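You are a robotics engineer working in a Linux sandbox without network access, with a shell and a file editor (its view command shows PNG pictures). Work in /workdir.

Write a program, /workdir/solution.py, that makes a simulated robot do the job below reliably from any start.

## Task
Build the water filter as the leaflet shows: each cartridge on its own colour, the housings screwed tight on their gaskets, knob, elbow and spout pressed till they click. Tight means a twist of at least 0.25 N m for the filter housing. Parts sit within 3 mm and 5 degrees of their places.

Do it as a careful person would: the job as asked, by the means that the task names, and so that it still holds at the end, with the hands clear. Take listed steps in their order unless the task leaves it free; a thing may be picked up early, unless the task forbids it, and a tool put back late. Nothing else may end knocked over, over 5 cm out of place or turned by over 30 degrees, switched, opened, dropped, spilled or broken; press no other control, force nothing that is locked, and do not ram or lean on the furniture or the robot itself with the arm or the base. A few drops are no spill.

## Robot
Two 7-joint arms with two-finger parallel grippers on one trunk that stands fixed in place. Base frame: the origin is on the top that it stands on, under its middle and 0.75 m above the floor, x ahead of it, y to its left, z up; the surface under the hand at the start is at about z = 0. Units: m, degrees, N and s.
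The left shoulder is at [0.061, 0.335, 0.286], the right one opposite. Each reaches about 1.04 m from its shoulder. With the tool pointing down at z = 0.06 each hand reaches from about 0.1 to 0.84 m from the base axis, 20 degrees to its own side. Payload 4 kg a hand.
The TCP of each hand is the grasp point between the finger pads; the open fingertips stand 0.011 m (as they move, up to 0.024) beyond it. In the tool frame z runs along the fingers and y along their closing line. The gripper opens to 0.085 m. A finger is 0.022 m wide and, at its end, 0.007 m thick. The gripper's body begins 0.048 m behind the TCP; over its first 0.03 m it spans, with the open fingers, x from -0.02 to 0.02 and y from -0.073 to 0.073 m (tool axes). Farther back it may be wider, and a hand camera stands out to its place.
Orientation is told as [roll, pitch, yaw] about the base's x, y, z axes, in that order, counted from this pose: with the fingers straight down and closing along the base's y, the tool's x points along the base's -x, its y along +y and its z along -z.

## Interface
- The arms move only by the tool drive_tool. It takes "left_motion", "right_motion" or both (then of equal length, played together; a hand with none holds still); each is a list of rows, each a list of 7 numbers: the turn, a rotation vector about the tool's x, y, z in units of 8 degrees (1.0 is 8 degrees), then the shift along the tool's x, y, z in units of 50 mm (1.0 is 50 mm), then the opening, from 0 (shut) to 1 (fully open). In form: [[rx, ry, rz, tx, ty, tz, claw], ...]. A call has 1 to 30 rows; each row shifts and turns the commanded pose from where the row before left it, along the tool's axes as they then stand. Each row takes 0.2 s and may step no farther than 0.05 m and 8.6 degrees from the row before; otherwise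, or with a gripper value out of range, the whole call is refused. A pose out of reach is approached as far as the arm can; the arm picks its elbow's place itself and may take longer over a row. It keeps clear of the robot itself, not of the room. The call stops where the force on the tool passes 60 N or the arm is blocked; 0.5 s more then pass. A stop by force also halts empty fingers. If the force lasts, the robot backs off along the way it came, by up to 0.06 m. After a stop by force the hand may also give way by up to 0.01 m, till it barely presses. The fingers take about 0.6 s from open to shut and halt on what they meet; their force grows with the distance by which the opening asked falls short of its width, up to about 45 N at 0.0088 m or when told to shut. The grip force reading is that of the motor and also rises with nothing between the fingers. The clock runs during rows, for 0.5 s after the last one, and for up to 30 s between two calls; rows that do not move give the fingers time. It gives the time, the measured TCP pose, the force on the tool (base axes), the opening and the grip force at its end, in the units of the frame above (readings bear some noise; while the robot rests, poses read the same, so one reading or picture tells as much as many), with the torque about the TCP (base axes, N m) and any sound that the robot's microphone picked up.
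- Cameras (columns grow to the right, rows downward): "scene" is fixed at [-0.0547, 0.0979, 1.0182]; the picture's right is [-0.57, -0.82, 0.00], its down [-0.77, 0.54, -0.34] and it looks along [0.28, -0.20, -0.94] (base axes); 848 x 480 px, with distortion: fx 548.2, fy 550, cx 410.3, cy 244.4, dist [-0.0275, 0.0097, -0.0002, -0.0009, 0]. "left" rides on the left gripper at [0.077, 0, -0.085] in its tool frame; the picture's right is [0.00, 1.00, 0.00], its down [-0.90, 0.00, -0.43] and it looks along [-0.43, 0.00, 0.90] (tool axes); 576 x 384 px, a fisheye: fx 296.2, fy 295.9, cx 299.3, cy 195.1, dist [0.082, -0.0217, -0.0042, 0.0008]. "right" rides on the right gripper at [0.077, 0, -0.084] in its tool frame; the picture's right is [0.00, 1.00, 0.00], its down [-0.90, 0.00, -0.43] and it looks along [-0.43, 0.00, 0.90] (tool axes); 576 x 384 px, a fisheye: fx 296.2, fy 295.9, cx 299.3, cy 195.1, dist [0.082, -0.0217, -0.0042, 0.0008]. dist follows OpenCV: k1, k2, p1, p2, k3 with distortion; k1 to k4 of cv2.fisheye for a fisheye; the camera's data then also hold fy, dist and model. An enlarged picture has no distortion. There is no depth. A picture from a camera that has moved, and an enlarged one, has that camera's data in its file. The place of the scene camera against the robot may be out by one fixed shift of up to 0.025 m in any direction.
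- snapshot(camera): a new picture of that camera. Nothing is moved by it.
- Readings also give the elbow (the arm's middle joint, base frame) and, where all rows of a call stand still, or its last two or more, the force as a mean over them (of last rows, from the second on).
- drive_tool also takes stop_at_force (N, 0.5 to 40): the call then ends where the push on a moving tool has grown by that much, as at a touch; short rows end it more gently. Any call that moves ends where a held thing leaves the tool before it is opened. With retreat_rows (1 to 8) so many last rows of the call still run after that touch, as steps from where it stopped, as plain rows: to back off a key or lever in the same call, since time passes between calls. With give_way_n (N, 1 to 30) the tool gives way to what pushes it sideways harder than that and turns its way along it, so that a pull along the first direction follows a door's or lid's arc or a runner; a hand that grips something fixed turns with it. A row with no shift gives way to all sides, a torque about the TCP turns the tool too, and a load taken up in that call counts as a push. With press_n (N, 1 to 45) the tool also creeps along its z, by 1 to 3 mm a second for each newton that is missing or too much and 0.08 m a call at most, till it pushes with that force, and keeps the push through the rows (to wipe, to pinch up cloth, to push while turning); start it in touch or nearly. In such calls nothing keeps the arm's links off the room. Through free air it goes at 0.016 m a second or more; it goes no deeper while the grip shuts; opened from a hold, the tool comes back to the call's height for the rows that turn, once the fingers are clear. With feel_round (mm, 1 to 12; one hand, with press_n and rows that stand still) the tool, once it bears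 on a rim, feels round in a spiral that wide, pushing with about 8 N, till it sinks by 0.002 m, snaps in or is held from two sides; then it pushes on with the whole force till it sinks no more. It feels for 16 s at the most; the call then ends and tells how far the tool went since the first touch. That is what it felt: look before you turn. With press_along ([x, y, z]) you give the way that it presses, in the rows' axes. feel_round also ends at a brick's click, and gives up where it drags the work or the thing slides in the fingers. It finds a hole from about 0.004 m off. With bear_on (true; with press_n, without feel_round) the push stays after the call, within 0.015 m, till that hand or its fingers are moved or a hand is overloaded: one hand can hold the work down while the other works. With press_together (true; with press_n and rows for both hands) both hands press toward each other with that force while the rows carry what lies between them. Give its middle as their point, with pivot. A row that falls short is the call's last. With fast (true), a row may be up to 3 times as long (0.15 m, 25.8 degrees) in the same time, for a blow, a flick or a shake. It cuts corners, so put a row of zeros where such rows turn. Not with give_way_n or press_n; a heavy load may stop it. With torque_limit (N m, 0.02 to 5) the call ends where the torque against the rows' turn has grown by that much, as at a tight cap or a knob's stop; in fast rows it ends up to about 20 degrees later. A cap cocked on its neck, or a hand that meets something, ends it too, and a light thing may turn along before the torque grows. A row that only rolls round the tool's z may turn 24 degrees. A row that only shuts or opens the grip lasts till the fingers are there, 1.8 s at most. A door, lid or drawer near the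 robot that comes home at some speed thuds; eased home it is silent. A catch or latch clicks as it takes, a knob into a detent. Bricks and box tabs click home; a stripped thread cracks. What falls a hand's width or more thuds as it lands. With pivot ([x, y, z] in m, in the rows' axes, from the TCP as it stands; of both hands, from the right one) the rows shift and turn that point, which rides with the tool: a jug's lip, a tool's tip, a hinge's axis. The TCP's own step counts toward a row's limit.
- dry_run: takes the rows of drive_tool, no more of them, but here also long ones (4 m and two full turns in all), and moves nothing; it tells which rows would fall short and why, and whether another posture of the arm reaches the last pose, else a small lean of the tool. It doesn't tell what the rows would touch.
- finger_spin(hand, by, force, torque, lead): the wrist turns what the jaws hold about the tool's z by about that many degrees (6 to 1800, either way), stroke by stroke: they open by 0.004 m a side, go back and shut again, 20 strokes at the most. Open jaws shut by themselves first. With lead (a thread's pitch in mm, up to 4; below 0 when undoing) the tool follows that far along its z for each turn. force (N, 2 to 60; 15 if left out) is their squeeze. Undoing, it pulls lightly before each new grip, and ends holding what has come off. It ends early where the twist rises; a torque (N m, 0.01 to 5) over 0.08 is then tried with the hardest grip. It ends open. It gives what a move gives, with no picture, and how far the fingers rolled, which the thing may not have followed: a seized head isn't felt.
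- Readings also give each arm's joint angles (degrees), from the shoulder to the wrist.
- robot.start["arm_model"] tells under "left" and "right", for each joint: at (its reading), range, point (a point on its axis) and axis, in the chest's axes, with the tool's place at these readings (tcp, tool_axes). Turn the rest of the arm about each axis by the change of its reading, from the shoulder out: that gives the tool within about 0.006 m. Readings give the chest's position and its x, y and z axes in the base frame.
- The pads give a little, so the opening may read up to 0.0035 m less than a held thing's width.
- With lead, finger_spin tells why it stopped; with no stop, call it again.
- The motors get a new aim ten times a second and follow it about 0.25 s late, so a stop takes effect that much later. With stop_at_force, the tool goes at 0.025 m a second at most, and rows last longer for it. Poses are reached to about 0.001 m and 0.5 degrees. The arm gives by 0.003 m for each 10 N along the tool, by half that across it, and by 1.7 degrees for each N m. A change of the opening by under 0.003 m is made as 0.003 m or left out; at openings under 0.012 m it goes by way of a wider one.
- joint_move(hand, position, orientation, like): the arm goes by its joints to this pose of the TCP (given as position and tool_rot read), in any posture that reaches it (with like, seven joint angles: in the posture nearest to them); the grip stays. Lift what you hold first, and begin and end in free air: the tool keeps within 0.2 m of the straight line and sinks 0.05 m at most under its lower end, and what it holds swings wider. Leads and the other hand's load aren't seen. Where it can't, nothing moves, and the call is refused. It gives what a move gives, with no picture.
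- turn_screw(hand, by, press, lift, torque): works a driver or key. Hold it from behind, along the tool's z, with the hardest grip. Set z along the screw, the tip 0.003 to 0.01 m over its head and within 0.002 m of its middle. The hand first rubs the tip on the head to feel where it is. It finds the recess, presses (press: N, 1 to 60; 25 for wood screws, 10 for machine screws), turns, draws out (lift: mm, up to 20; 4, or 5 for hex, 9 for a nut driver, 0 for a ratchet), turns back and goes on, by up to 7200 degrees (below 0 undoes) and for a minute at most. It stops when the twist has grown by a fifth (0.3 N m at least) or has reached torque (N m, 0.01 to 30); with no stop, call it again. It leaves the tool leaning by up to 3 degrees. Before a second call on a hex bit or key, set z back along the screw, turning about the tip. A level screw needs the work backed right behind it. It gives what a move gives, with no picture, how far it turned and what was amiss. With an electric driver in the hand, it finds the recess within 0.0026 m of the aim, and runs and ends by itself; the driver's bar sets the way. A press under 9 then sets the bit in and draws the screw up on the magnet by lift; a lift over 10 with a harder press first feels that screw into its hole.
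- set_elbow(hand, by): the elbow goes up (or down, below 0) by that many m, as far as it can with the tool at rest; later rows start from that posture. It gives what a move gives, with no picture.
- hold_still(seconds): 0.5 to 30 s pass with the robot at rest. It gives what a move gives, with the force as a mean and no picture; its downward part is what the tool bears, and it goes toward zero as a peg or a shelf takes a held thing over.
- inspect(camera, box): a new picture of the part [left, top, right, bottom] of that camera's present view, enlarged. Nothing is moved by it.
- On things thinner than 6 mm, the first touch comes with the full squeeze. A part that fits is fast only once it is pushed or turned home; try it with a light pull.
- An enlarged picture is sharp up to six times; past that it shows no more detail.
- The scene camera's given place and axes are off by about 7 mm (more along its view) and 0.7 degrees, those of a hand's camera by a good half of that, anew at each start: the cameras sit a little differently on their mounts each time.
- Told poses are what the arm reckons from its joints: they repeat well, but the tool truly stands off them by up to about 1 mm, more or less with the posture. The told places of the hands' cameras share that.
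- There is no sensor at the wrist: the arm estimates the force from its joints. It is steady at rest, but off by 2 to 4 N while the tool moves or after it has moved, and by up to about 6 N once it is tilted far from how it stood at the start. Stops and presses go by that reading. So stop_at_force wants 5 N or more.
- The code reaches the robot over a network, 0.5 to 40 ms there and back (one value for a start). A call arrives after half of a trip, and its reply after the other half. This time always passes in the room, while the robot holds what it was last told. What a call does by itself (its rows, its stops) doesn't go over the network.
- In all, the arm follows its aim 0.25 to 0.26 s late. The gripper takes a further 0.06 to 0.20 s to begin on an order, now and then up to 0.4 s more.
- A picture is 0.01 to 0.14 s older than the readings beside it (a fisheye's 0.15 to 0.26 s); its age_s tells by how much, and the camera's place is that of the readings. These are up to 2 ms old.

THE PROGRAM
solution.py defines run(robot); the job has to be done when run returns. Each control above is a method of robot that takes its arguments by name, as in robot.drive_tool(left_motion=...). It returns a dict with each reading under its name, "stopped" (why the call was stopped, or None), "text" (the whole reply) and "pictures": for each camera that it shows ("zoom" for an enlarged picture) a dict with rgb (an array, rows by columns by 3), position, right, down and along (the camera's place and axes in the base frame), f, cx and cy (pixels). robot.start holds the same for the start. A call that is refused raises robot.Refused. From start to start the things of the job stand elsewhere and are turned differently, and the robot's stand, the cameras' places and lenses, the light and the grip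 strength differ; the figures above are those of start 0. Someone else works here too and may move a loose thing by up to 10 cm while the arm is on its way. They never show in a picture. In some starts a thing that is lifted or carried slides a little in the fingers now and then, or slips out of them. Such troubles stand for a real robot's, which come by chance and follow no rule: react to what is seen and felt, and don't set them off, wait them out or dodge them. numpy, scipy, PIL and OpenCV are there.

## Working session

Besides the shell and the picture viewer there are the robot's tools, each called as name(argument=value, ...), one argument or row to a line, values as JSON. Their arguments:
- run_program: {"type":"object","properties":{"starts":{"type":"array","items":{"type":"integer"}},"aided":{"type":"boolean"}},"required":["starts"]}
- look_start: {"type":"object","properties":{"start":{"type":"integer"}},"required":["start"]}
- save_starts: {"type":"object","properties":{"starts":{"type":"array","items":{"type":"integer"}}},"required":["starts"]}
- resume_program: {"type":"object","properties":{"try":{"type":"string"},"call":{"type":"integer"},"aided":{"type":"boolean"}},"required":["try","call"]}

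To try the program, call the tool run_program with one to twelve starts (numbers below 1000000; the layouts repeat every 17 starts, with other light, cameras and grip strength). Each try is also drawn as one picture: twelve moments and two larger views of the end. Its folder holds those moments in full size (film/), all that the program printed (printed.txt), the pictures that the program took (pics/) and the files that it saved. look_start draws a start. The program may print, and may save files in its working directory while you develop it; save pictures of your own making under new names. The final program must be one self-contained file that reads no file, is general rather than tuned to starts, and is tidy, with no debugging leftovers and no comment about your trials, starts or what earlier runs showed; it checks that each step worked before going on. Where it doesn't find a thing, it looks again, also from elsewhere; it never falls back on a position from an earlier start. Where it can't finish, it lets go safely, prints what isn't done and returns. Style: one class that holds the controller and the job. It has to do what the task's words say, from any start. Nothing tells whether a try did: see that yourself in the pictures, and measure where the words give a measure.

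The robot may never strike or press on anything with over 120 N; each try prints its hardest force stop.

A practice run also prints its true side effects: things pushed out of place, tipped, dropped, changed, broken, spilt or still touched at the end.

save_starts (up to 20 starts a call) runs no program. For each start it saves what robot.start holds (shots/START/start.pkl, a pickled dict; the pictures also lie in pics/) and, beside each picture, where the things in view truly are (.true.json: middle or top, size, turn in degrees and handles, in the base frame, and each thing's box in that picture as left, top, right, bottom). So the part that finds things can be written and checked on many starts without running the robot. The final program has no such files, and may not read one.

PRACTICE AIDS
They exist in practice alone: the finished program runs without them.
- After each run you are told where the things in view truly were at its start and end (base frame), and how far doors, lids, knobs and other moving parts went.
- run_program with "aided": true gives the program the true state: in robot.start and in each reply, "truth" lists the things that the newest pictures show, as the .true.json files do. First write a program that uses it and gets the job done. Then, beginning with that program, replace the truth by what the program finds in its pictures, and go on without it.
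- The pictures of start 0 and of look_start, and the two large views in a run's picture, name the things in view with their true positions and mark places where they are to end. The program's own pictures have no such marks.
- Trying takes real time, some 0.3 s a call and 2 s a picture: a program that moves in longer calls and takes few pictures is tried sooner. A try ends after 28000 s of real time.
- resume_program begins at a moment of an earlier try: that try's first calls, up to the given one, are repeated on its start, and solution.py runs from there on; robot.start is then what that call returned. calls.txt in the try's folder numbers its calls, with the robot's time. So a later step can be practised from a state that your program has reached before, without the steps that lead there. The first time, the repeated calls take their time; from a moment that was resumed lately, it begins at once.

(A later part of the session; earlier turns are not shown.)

View /workdir/pics/a.png

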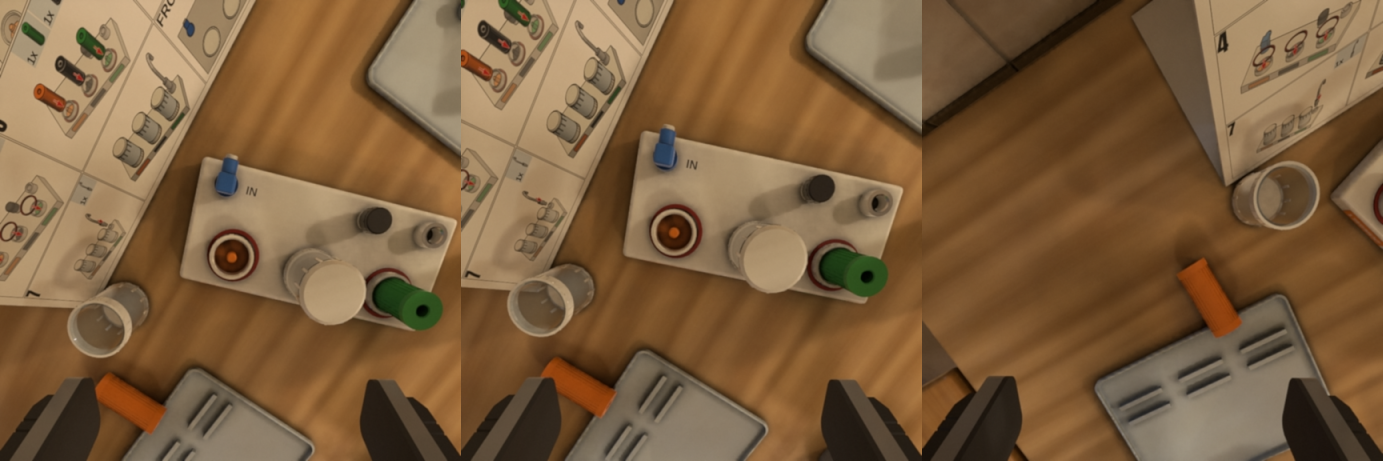

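```bash
cd /workdir; wc -l src/*.py; sed -n 1,480p src/e_job.py
```

```text
  198 src/a_geom.py
  282 src/b_wire.py
  264 src/c_parts.py
   36 src/d_space.py
  967 src/e_job.py
 1747 total


MAX_GOES = 3  # after so many from one pick, the part is taken afresh
DETOUR = 40  # the cost of a stop that doesn't lead straight on to the seat


def leaflet_steps(base):
    """Parts and seats in the leaflet's order. Gaskets come from the left, and none is carried over a fitted one."""
    from_right = sorted(NECKS, key=lambda neck: (base @ neck)[1, 3])
    return [(ELBOW, INLET), (KNOB, STEM), *product([GASKET], from_right), *product([CARTRIDGE], NECKS),
            *((HOUSING, NECKS[index]) for index in (1, 0, 2)), (SPOUT, OUTLET)]


class FilterBuilder:
    """The controller and the job. A step that goes wrong raises RuntimeError and is tried afresh."""

    def __init__(self, robot):
        self.robot, self.state = robot, dict(robot.start)
        chest = frame(self.state["chest position"], np.array(self.state["chest axes"]).T)
        self.arms = {hand: arm_layout(self.state["arm_model"][hand], chest) for hand in HANDS}
        self.lenses = {hand: self.state["pictures"][hand] for hand in HANDS}
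        self.mounts = {hand: inv(self.tool(hand)) @ camera_pose(self.lenses[hand]) for hand in HANDS}
        self.openings = dict.fromkeys(HANDS, FULL_OPENING)
        self.things = [new_thing(COLUMN, shift(*arm.shoulder[:2])) for arm in self.arms.values()]
        self.ground = surroundings(0.38, -0.15)
        self.base, self.load, self.neck_colours = None, None, None
        self.steps, self.lost, self.failed_poses = leaflet_steps(UPRIGHT), [], []
        self.troubles = RuntimeError, robot.Refused
        self.sounds = ""

    # ------------------------------------------------------------ moving

    def call(self, control, **arguments):
        self.state.update(getattr(self.robot, control)(**arguments))
        self.sounds += "".join(line for line in self.state["text"].splitlines() if line.startswith("heard"))
        if self.load:
            thing = self.load
            thing.pose = self.tool(thing.hand) @ thing.grip
            if not self.holds(thing.hand, thing.width) or "left the tool" in self.state["text"]:
                self.forget(thing)
                self.release()
                raise RuntimeError("it slipped out of the fingers")

    def tool(self, hand):
        axes = Rotation.from_euler("xyz", self.state[hand + "_tool_rot"], degrees=True).as_matrix()
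        return frame(self.state[hand + "_position"], axes) @ DOWN

    def rows(self, hand, rows, **options):
        """Plays rows of six numbers at the present opening, and tells why they were stopped, if they were."""
        motion = [[*map(float, row), self.openings[hand] / FULL_OPENING] for row in rows]
        self.call("drive_tool", **{hand + "_motion": motion}, **options)
        return self.state["stopped"]

    def drive(self, hand, goal, step=0.025, **options):
        """Moves the tool on a straight line."""
        start = self.tool(hand)
        spin, way = rotation_between(start, goal), goal[:3, 3] - start[:3, 3]
        count = int(np.clip(np.ceil(max(norm(way) / step, norm(spin) / 6)), 1, 30))
        axes = (start @ turn(spin / count, np.arange(count)))[:, :3, :3]
        return self.rows(hand, [[*spin / count / 8, *way @ now / count / 0.05] for now in axes], **options)

    def settle(self, hand, goal, within=0.0007):
        """Goes to a pose that is near and free, and corrects what the arm falls short."""
        for _ in range(3):
            tool = self.tool(hand)
            if distance(tool, goal) < within and norm(rotation_between(tool, goal)) < 800 * within:
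                return
            if self.drive(hand, goal):
                raise RuntimeError(self.state["stopped"])
        if distance(self.tool(hand), goal) > within + 0.002:
            self.failed_poses.append(goal)
            raise RuntimeError(f"the {hand} hand falls short")

    def lower(self, hand, goal):
        """Goes down between things, ready to stop at a touch."""
        for _ in range(2):
            if not self.drive(hand, goal, step=0.005, stop_at_force=8):
                return
        if distance(self.tool(hand), goal) > 0.002:
            self.failed_poses.append(goal)
            raise RuntimeError(f"the {hand} hand met something")

    def touch_down(self, hand, goal):
        """Creeps toward a pose till something is touched. Sounds count from here on."""
        self.sounds = ""
        self.drive(hand, goal, step=0.001, stop_at_force=7)

    def rise(self, hand, height):
        self.drive(hand, shift(z=height) @ self.tool(hand), step=0.012)

    def set_fingers(self, hand, opening):
        if opening != self.openings[hand]:
            self.openings[hand] = opening
            self.rows(hand, np.zeros((3, 6)))

    def cross(self, hand, goal):
        """Goes up as far as needed, across by the joints, and down to the goal."""
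        arm, start, relief = self.arms[hand], self.tool(hand), self.relief(self.load)
        held = body(self.load.kind, self.load.grip)[::11] if self.load and self.load.hand == hand else np.zeros((1, 3))
        cloud = np.vstack([hand_cloud(self.state[hand + "_gripper_width"]), held])

        def free(route, heights, lenient):
            """Whether the route is clear. If lenient, it may come as near to tall things as its ends do."""
            elbows, _, tools = arm_forward(arm, np.linspace(route[:-1], route[1:], 60))
            points, beside = apply(tools, cloud), apply(inv(elbows) @ tools, held)
            under = np.maximum(heights[cells(points)], TRAY_RIM + MARGINS[-1])
            low = points[..., 2] < under
            allowed = max(low[0, 0].sum(), low[-1, -1].sum()) if lenient and (under[low] > TALL).all() else 0
            off_arm = norm(beside - np.clip(beside[..., 2:], -arm.links[0], 0) * Z, axis=-1)
            return low.sum(-1).max() <= allowed and off_arm.min() > UPPER_ARM_ROOM

        swivels = posture(arm, np.array([start, goal]))[1]
        levels, reaches = np.arange(0.06, 0.52, 0.02), (0, 0.45, 0.3)  # with a reach, the hand is tucked in half way
        choices = sorted(product(levels, reaches, ROUTES), key=lambda way: way[0] + 0.13 * bool(way[1]) + way[2][2])
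        self.failed_poses.append(goal)  # until it is reached
        for level, reach, (margin, lenient, _) in choices:
            limits = relief[MARGINS.index(margin)], lenient
            (first, last), room = arm_inverse(arm, raised(np.array([start, goal]), level), swivels)
            route = [first, tuck(arm, (first + last) / 2, reach, level), last] if reach else [first, last]
            if room[1] > -5 and (room[0] > -10 or level < start[2, 3]) and free(route, *limits):
                if distance(self.tool(hand), raised(start, level)) > 0.003 and self.drive(hand, raised(start, level)):
                    raise RuntimeError(self.state["stopped"])
                route[0] = np.array(self.state[hand + "_joint angles"])
                if free(route, *limits):
                    break
        else:
            raise RuntimeError(f"there is no free way for the {hand} hand")
        for first, last in zip(route, route[1:]):
            self.swing(hand, first, last)
        self.settle(hand, goal, 0.005)
        self.failed_poses.pop()

    def swing(self, hand, first, last):
        """Goes from one posture to another; by halves, if the move is far, strays from its line or is refused."""
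        poses = arm_forward(self.arms[hand], np.linspace(first, last, 30))[2]
        path, span = poses[:, :3, 3], abs(last - first).max()
        bow, sag = abs(path - np.linspace(path[0], path[-1], 30)).max(), path[[0, -1], 2].min() - path[:, 2].min()
        if bow < 0.12 and sag < 0.03 and span < 120:
            angles = Rotation.from_matrix((poses[-1] @ DOWN)[:3, :3]).as_euler("xyz", degrees=True)
            with suppress(self.robot.Refused):
                self.call("joint_move", hand=hand, position=path[-1].tolist(), orientation=angles.tolist(),
                          like=last.tolist())
                if self.state["stopped"]:
                    raise RuntimeError(self.state["stopped"])
                return
            if span < 15:
                return self.settle(hand, poses[-1], 0.02)
        self.swing(hand, first, (first + last) / 2)
        self.swing(hand, (first + last) / 2, last)

    def park(self, hand):
        if distance(self.tool(hand), RESTS[hand]) > 0.02:
            self.cross(hand, RESTS[hand])

    def travel(self, hand, goal):
        self.park(HANDS[hand == "left"])
        self.cross(hand, goal)

    # ------------------------------------------------------------ planning

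    def relief(self, handled=None, at=None):
        """Height maps of all but the handled thing, grown by each margin. A socket or holder at a pose is left out."""
        heights, holder = self.ground.copy(), at is not None and self.holder_at(at)
        for thing in self.things:
            if thing is not handled and thing is not holder:
                points = body(thing.kind, thing.pose)
                if at is not None and (thing is self.base or thing.seat is not None):
                    points = points[norm(points[:, :2] - at[:2, 3], axis=1) > 0.026]
                np.maximum.at(heights, cells(points), points[:, 2])
        discs = (cv2.getStructuringElement(cv2.MORPH_ELLIPSE, (2 * round(size / CELL) + 1,) * 2) for size in MARGINS)
        return [cv2.dilate(heights, disc) + margin for disc, margin in zip(discs, MARGINS)]

    def holder_at(self, pose):
        holders = self.loose(*HOLDERS.values()) if lean(pose) < 9 else ()
        return next((holder for holder in holders if distance(holder.pose, pose) < 0.01), None)

    def strain(self, hand, tools, width, relief):
        """What it costs to come down on these tool poses; infinite if they are out of reach or blocked."""
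        shape, tools = tools.shape[:-2], tools.reshape(-1, 4, 4)
        arm, other, tilt = self.arms[hand], HANDS[hand == "left"], 180 - lean(tools)
        line = np.linspace(*np.broadcast_arrays(arm.shoulder, [tools[:, :3, 3], apply(tools, -arm.links[2] * Z)]), 12)
        apart = np.min([norm((line[:, end] - place)[..., :2], axis=-1).min(0) - gap for end, place, gap in (
            (0, self.arms[other].shoulder, 0.15), (0, RESTS[other][:3, 3], 0.2), (1, MAST, 0.09))], axis=0)
        cost = np.maximum(1 - apart / 0.08, 0) + (tilt / 40) ** 2 + 4 * abs(tools[:, 2, 1])
        cost[(apart < 0) | (tilt > 80) | (abs(tools[:, 2, 1]) > 0.55)] = np.inf
        cost[np.isfinite(cost)] += posture(arm, tools[np.isfinite(cost)])[0]
        for failed in self.failed_poses:
            alike = (tools[:, :3, :3] * failed[:3, :3]).sum((1, 2)) > 2.9
            cost += 3 * (alike & (norm(tools[:, :2, 3] - failed[:2, 3], axis=1) < 0.02))
        usable = np.isfinite(cost)
        points = apply(tools[usable], hand_cloud(width))
        under, lowest = cells(points), points[..., 2].min(-1)
        for heights, penalty in zip(relief, PENALTIES):
            cost[usable] += np.where((points[..., 2] < heights[under]).any(-1), penalty, 0)
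        cost[usable] += np.where(lowest < -0.0015, np.inf, 150 * np.maximum(TRAY_RIM + 0.001 - lowest, 0))
        return cost.reshape(shape)

    def cheapest(self, costs):
        """The hand and the other indices of the least cost."""
        if np.isinf(np.min(costs)):
            raise RuntimeError("neither hand can get at it")
        hand, *indices = np.unravel_index(np.argmin(costs), np.shape(costs))
        return HANDS[hand], *indices

    def grasp_costs(self, thing, pose):
        """The strain of a thing's grasps at this pose, by hand, style and spin."""
        kind, relief = thing.kind, self.relief(thing, pose)
        costs = np.zeros((2, *kind.grasps.shape[:2])) + kind.drawbacks[:, None]
        for index, width in product(range(2), set(kind.widths)):
            styles = kind.widths == width
            costs[index, styles] += self.strain(HANDS[index], pose @ kind.grasps[styles], width, relief)
        if kind is GASKET:  # one that hangs on something is taken by its high side
            heights = (pose @ kind.grasps @ shift(z=fingertip(0)))[..., 2, 3]
            costs += 800 * np.maximum(heights.max() - heights - 0.002, 0)
        return costs

    def stops(self, thing, spots):
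        """Where a thing may be put down to be taken another way, with the bother of it: a spot, or its holder."""
        kind, heights, fallen = thing.kind, self.relief(thing)[2], lean(thing.pose) > 45
        for rest in kind.rests[kind.propped:]:
            for pose in rest_poses(kind, rest, np.reshape(spots, (-1, 3)), np.inf):
                if heights[cells(body(kind, pose))].max() < 0:
                    yield pose, 1 if lean(rest) == 0 else 2.5 if fallen else 9
        if kind.stem and fallen and len(spots):
            for holder, spin in product(self.loose(HOLDERS[kind.name]), ROUND[::3]):
                yield holder.pose @ turn(Z, spin), 4

    def plan(self, thing, goal, spots=()):
        """The cheapest grasp that takes a thing to the goal, if given, and by way of a stop, if spots are given.

        Failing that, a stop in the open will do, and the more upright the better.
        """
        kind, take = thing.kind, self.grasp_costs(thing, thing.pose)
        put = np.inf if goal is None else self.grasp_costs(thing, goal).min(-1, keepdims=True)
        costs, stop = take + put, None
        for pose, bother in self.stops(thing, spots):
            if costs.min() > take.min() + bother:
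                there = self.grasp_costs(thing, pose).min(-1, keepdims=True)
                onward = 0 if goal is None else min((there + put).min(), DETOUR + lean(pose) / 9)
                if (take + there).min() + onward + bother < costs.min():
                    costs, stop = take + there + onward + bother, pose
        hand, style, spin = np.unravel_index(costs.argmin(), costs.shape)
        return Record(cost=costs.min(), thing=thing, stop=stop, hand=HANDS[hand], width=kind.widths[style],
                      grasp=kind.grasps[style, spin])

    def blockers(self, plan, goal, spots=()):
        """The neighbours that make a plan dear, singly or else together; the nearest first."""
        def gap(other):
            return norm(middle(other.kind, other.pose) - middle(plan.thing.kind, plan.thing.pose))

        def in_the_way(*others):
            things, self.things = self.things, [thing for thing in self.things if id(thing) not in map(id, others)]
            cost, self.things = self.plan(plan.thing, goal, spots).cost, things
            return cost < plan.cost - 5

        near = [other for other in sorted(self.loose(*PARTS), key=gap)[1:] if gap(other) < 0.13]
        return list(filter(in_the_way, near)) or (near if plan.cost > DETOUR and in_the_way(*near) else [])

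    def choose(self, things, goal):
        """A plan for one of the things: straight to the goal, with a regrasp, or first moving a neighbour away."""
        plan = min((self.plan(thing, goal) for thing in things), key=lambda plan: plan.cost)
        if plan.cost > 8 and (plan.cost > 15 or lean(plan.thing.pose) > 45 or self.blockers(plan, goal)):
            spots = self.bare_spots()
            plan = min((self.plan(thing, goal, spots) for thing in things), key=lambda plan: plan.cost)
            far = [spot for spot in spots if norm(spot - middle(plan.thing.kind, plan.thing.pose)) > 0.15]
            for other in self.blockers(plan, goal, spots) if plan.cost > 8 else ():
                clearing = self.plan(other, None, far)
                if clearing.cost < plan.cost + 2:
                    return clearing
        return plan

    # ------------------------------------------------------------ looking

    def look(self, hand, centre, radius):
        """An enlarged picture of a ball round the centre, veiled by the hand's own fingers."""
        self.call("hold_still", seconds=0.5)
        tool, lens = self.tool(hand), self.lenses[hand]
        local = apply(inv(tool @ self.mounts[hand]), centre)
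        angle = np.arccos(local[2] / norm(local))
        at = (lens["cx"], lens["cy"]) + lens["f"] * (angle + lens["dist"][0] * angle ** 3) * local[:2] / norm(local[:2])
        size = int(np.clip(2.1 * lens["f"] * radius / norm(local), 96, 340))
        corner = np.clip(at - size / 2, 0, np.array(lens["rgb"].shape[1::-1]) - size).astype(int)
        picture = self.robot.inspect(camera=hand, box=[*corner.tolist(), *(corner + size).tolist()])["pictures"]["zoom"]
        view = make_view(picture, tool @ self.mounts[hand])
        view.tool = tool
        hide_behind(view, tool, gripper_pieces(self.state[hand + "_gripper_width"]))
        return view

    def veiled(self, view, subject=None):
        """The view, also veiled by all known things but its subject."""
        view = Record(**{**vars(view), "veil": view.veil.copy()})
        for thing in self.things:
            if thing is not subject:
                hide_behind(view, thing.pose, thing.kind.pieces)
        return view

    def overlook(self, hand, spot, bearing=0, away=0.44, subject=None):
        """A picture from over a spot, with the camera turned by a bearing if it can be; None if it can't get there."""
        aside = np.array([0, 25, -25, 50, -50, 90, -90])[:, None]
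        tools = turn(Z, heading(spot - self.arms[hand].shoulder) + 180 + bearing + aside) @ turn(
            Y, np.array([11, 0, 25, -12, 40])) @ DOWN
        tools[..., :3, 3] = spot - apply(tools, self.mounts[hand][:3, 3] + away * np.array([-0.29, 0, 0.957]))
        cost = self.strain(hand, tools, FULL_OPENING, self.relief(self.load)) + abs(aside) / 25 + np.arange(5) / 4
        ball = (middle(subject.kind, subject.pose), subject.kind.radius + 0.025) if subject else (spot, 0.48 * away)
        with suppress(*self.troubles):
            if cost.min() < PENALTIES[1]:
                self.travel(hand, tools.reshape(-1, 4, 4)[cost.argmin()])
                if not self.load:
                    self.set_fingers(hand, FULL_OPENING)
                return self.look(hand, *ball)
        return None

    def missing(self, kind):
        return kind.count - sum(thing.kind is kind for thing in self.things)

    def loose(self, *kinds):
        return [thing for kind in kinds for thing in self.things if thing.kind is kind and thing.seat is None]

    def bare_spots(self):
        """A few places where the pictures show nothing but table or tray."""
        spots, heights = [], self.relief()[-1]
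        for station in STATIONS:
            view = self.overlook(nearer_hand(station), station)
            if view:
                places = lattice((0.14, -0.62, 0), (0.5, 0.3, 0), 0.01)
                room = sample(bare_room(view), pixels(view, places)[None])[0] * view.camera[2, 3] / view.f
                for place in places[np.argsort(-room)[:np.sum(room > 0.06)]]:
                    if heights[cells(place)] < 0 and all(norm(place - spot) > 0.1 for spot in spots):
                        spots.append(place)
            if len(spots) > 3:
                break
        return spots

    def places(self, low, high, step):
        """A grid of places between two corners on which a part may rest: on a tray or the table, or on the base."""
        places = lattice((*low[:2], TRAY_FLOOR), (*high[:2], TRAY_FLOOR), step)
        places[(abs(apply(inv(self.base.pose), places)[:, :2]) < (0.14, 0.065)).all(1), 2] = DECK
        return places + self.base.pose[2, 3] * Z

    def sightings(self, views, kind, rests, height=0):
        """Where the newest view seems to show a part, resting in one of these ways or in its socket; the best first."""
        places = self.places((-0.08, -0.85), (0.64, 0.55), kind.step) + height * Z
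        places = places[in_picture(views[-1], places) & (self.ground[cells(places)] < 0.06)]
        shown = [self.veiled(view) for view in views]
        found = [entry for rest in rests for entry in search(shown, kind, rest_poses(kind, rest, places, kind.step))
                 if not clashes(kind, entry[1], self.things)]
        for seat in [seat for due, seat in self.steps if self.lost and kind is due is self.steps[0][0]]:
            found += search(shown, kind, self.base.pose @ seat @ lifts(kind))[:1]
        return [pose for score, pose in sorted(found, key=lambda entry: -entry[0]) if score > kind.sure]

    def note(self, kind, pose, view):
        thing = new_thing(kind, pose)
        thing.colour = colour_at(view, apply(pose, np.outer(np.linspace(0.01, 0.06, 9), Z)))
        self.things.append(thing)
        return thing

    def detect(self, views):
        """Notes the parts that show in the newest view as they are laid out, and the trays under them."""
        for kind in PARTS:
            for rest in kind.rests[:kind.usual]:
                for pose in self.sightings(views, kind, [rest]) if self.missing(kind) else ():
                    if self.missing(kind) and not clashes(kind, pose, self.loose(kind)):
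                        self.note(kind, pose, views[-1])
        middles = np.reshape([middle(thing.kind, thing.pose) for thing in self.loose(*PARTS)], (-1, 3))
        for pose in self.sightings(views, TRAY, TRAY.rests) if self.missing(TRAY) else ():
            laden = (abs(apply(inv(pose), middles)[:, :2]) < (0.1, 0.13)).all(1).sum() > 2
            if laden and all(distance(tray.pose, pose) > 0.19 for tray in self.loose(TRAY)):
                self.things.append(new_thing(TRAY, pose))

    def recover(self, views, tour):
        """Forgets the parts that are gone from their places in the newest view, and looks there for fallen ones.

        With each tour they are sought higher up, and places that have misled before get another chance.
        """
        for tray in self.loose(TRAY):
            if in_picture(views[-1], tray.pose[:3, 3], -0.2):
                self.follow(tray, views[-1])
        for thing in self.loose(*PARTS):
            shown = [self.veiled(views[-1], thing)]
            in_sight = match(shown, thing.kind.wires, thing.pose, 0, lambda view, points: 1)[0] > 0.9
            if in_sight and likeness(shown, thing.kind, thing.pose) < 0.12:
                self.forget(thing)
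        for kind in filter(self.missing, PARTS):
            for pose in self.sightings(views, kind, kind.rests, 0.012 * tour)[:5]:
                errors = sum(thing.kind is kind and distance(thing.pose, pose) < 0.012 for thing in self.lost)
                if self.missing(kind) and errors < 2 + tour and not clashes(kind, pose, self.loose(kind)):
                    self.locate(self.note(kind, pose, views[-1]), views[-1])

    def locate(self, thing, view):
        """Measures a fallen thing from two sides, as it may lie otherwise than it seemed, or lean on something."""
        kind, centre = thing.kind, middle(thing.kind, thing.pose)
        views = (self.overlook(nearer_hand(centre), centre + aside * Y, 0, 0.27, thing) for aside in (0.07, -0.07))
        views = [self.veiled(near, thing) for near in views if near] or [self.veiled(view, thing)]
        ray = view.camera[:3, 3] - centre
        nearer = shift(*np.outer(np.arange(-0.008, 0.025, 0.002), ray / ray[2]).T)
        places = self.places(centre - 0.02, centre + 0.02, kind.step)
        starts = [thing.pose] + [pose for rest in kind.rests[kind.propped:]
                                 for _, pose in search(views, kind, rest_poses(kind, rest, places, kind.step))[:1]]
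        fits = (best_fit(views, outline(kind, start), [(start, (0.003, 0.003, 0.003, 2, 2, 5)),
                                                       (nearer @ start, (0.004, 0.004, 0.003, 25, 25, 10))])
                for start in starts)
        poses = [pose for score, pose in fits if score and body(kind, pose)[:, 2].min() > -0.004]
        scores = [likeness(views, kind, pose) for pose in poses]
        if max(scores, default=0) < 0.8 * kind.sure:
            return self.forget(thing)
        thing.pose = right_way_up(views, kind, poses[np.argmax(scores)])
        front = (body(kind, thing.pose) @ (1, 0, -1 / LEAFLET_SLOPE)).max() + 0.004  # the leaflet stands behind it
        beside = abs(GRID[1] - centre[1]) < 0.13
        self.ground[beside] = np.minimum(self.ground, surroundings(front, centre[1]))[beside]

    def survey(self):
        """Looks for all missing parts, beginning where the last one was lost."""
        stations = STATIONS
        if self.lost:
            near = middle(self.lost[-1].kind, self.lost[-1].pose) * (1, 1, 0)
            stations = [near, *STATIONS[np.argsort(norm(STATIONS - near, axis=1))]]
        for tour, bearing in enumerate((0, 70, -70)):
            views = []
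            for spot in stations:
                view = any(map(self.missing, PARTS)) and self.overlook(nearer_hand(spot), spot, bearing)
                if view:
                    views.append(view)
                    if self.lost or bearing:
                        self.recover(views, tour)
                    else:
                        self.detect(views)
        if any(map(self.missing, PARTS)):
            raise RuntimeError("not found: " + ", ".join(kind.name for kind in PARTS if self.missing(kind)))

    def find_base(self, hand=None):
        """Looks for the base, with whatever is on it, and returns the view that shows it, if there is one."""
        near = self.base.pose[:3, 3] * (1, 1, 0) if self.base else STATIONS[4]
        hand = hand or (HANDS[self.load.hand == "left"] if self.load else nearer_hand(near))
        kind = self.base.kind if self.base else BASE
        fitted = [placed(thing.seat, thing.kind.wires) for thing in self.things if thing.seat is not None]
        kind = Record(**{**vars(kind), "wires": np.vstack([kind.wires, *fitted])})
        for spot in near + [(0, 0, 0), (0, -0.12, 0), (0, 0.14, 0), (0.08, 0, 0), (0, 0.3, 0)]:
            view = self.overlook(hand, spot)
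            if view and self.base and self.follow(self.base, view, 0.02):
                return view
            places = spot + lattice((-0.16, -0.16, 0), (0.16, 0.16, 0), kind.step)
            poses = rest_poses(kind, UPRIGHT, places, kind.step)
            for score, pose in search([view], kind, poses)[:1] if view else ():
                if score > kind.sure:
                    if not self.base:
                        self.base = new_thing(BASE, pose)
                        self.things.append(self.base)
                    self.move_base(pose)
                    return view
        return None

    def move_base(self, pose):
        self.base.pose = pose
        for thing in self.things:
            if thing.seat is not None:
                thing.pose = pose @ thing.seat

    def calibrate(self, hand):
        """Finds how the hand's camera really sits, from its own fingers and from views all round the base."""
        self.set_fingers(hand, FULL_OPENING)
        sights = [(self.look(hand, apply(self.tool(hand), pad[:, :3].mean(0)), 0.026), pad) for pad in FINGERS]
        for view, _ in sights:
            view.veil[3:-3, 3:-3] = 9
        tools = self.tool(hand) @ shift(*lattice([-0.012] * 3, [0.012] * 3, 0.001).T)
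        seen = tools[sum(match([view], pad[::2], tools, 0.0012) for view, pad in sights).argmax()]
        self.mounts[hand] = mount = inv(seen) @ self.tool(hand) @ self.mounts[hand]
        views = [self.find_base(hand)]
        if not views[0]:
            raise RuntimeError("the base isn't found")
        self.ground = surroundings(body(BASE, self.base.pose)[:, 0].max() + 0.018, self.base.pose[1, 3])
        views += filter(None, (self.overlook(hand, middle(BASE, self.base.pose), way, 0.34) for way in (110, -110)))

        def place(unknowns):
            to_camera, base = inv(moved(mount, unknowns[:6])), moved(self.base.pose, unknowns[6:12])
            return 2 * [to_camera] + [to_camera @ inv(shift(*error) @ view.tool) @ base
                                      for view, error in zip(views, unknowns[12:].reshape(-1, 3))]

        sigma = [*[0.003] * 3, *[0.008] * 3, 0.005, 0.005, 0.0007, 0.002, 0.002, 0.02, *[0.0003] * 3 * len(views)]
        spans = np.geomspace([0.001] * 2 + [0.008] * len(views), [0.0004] * 2 + [0.0007] * len(views), 11)
        unknowns = adjust(sights + [(view, BASE.wires) for view in views], place, sigma, spans)
```

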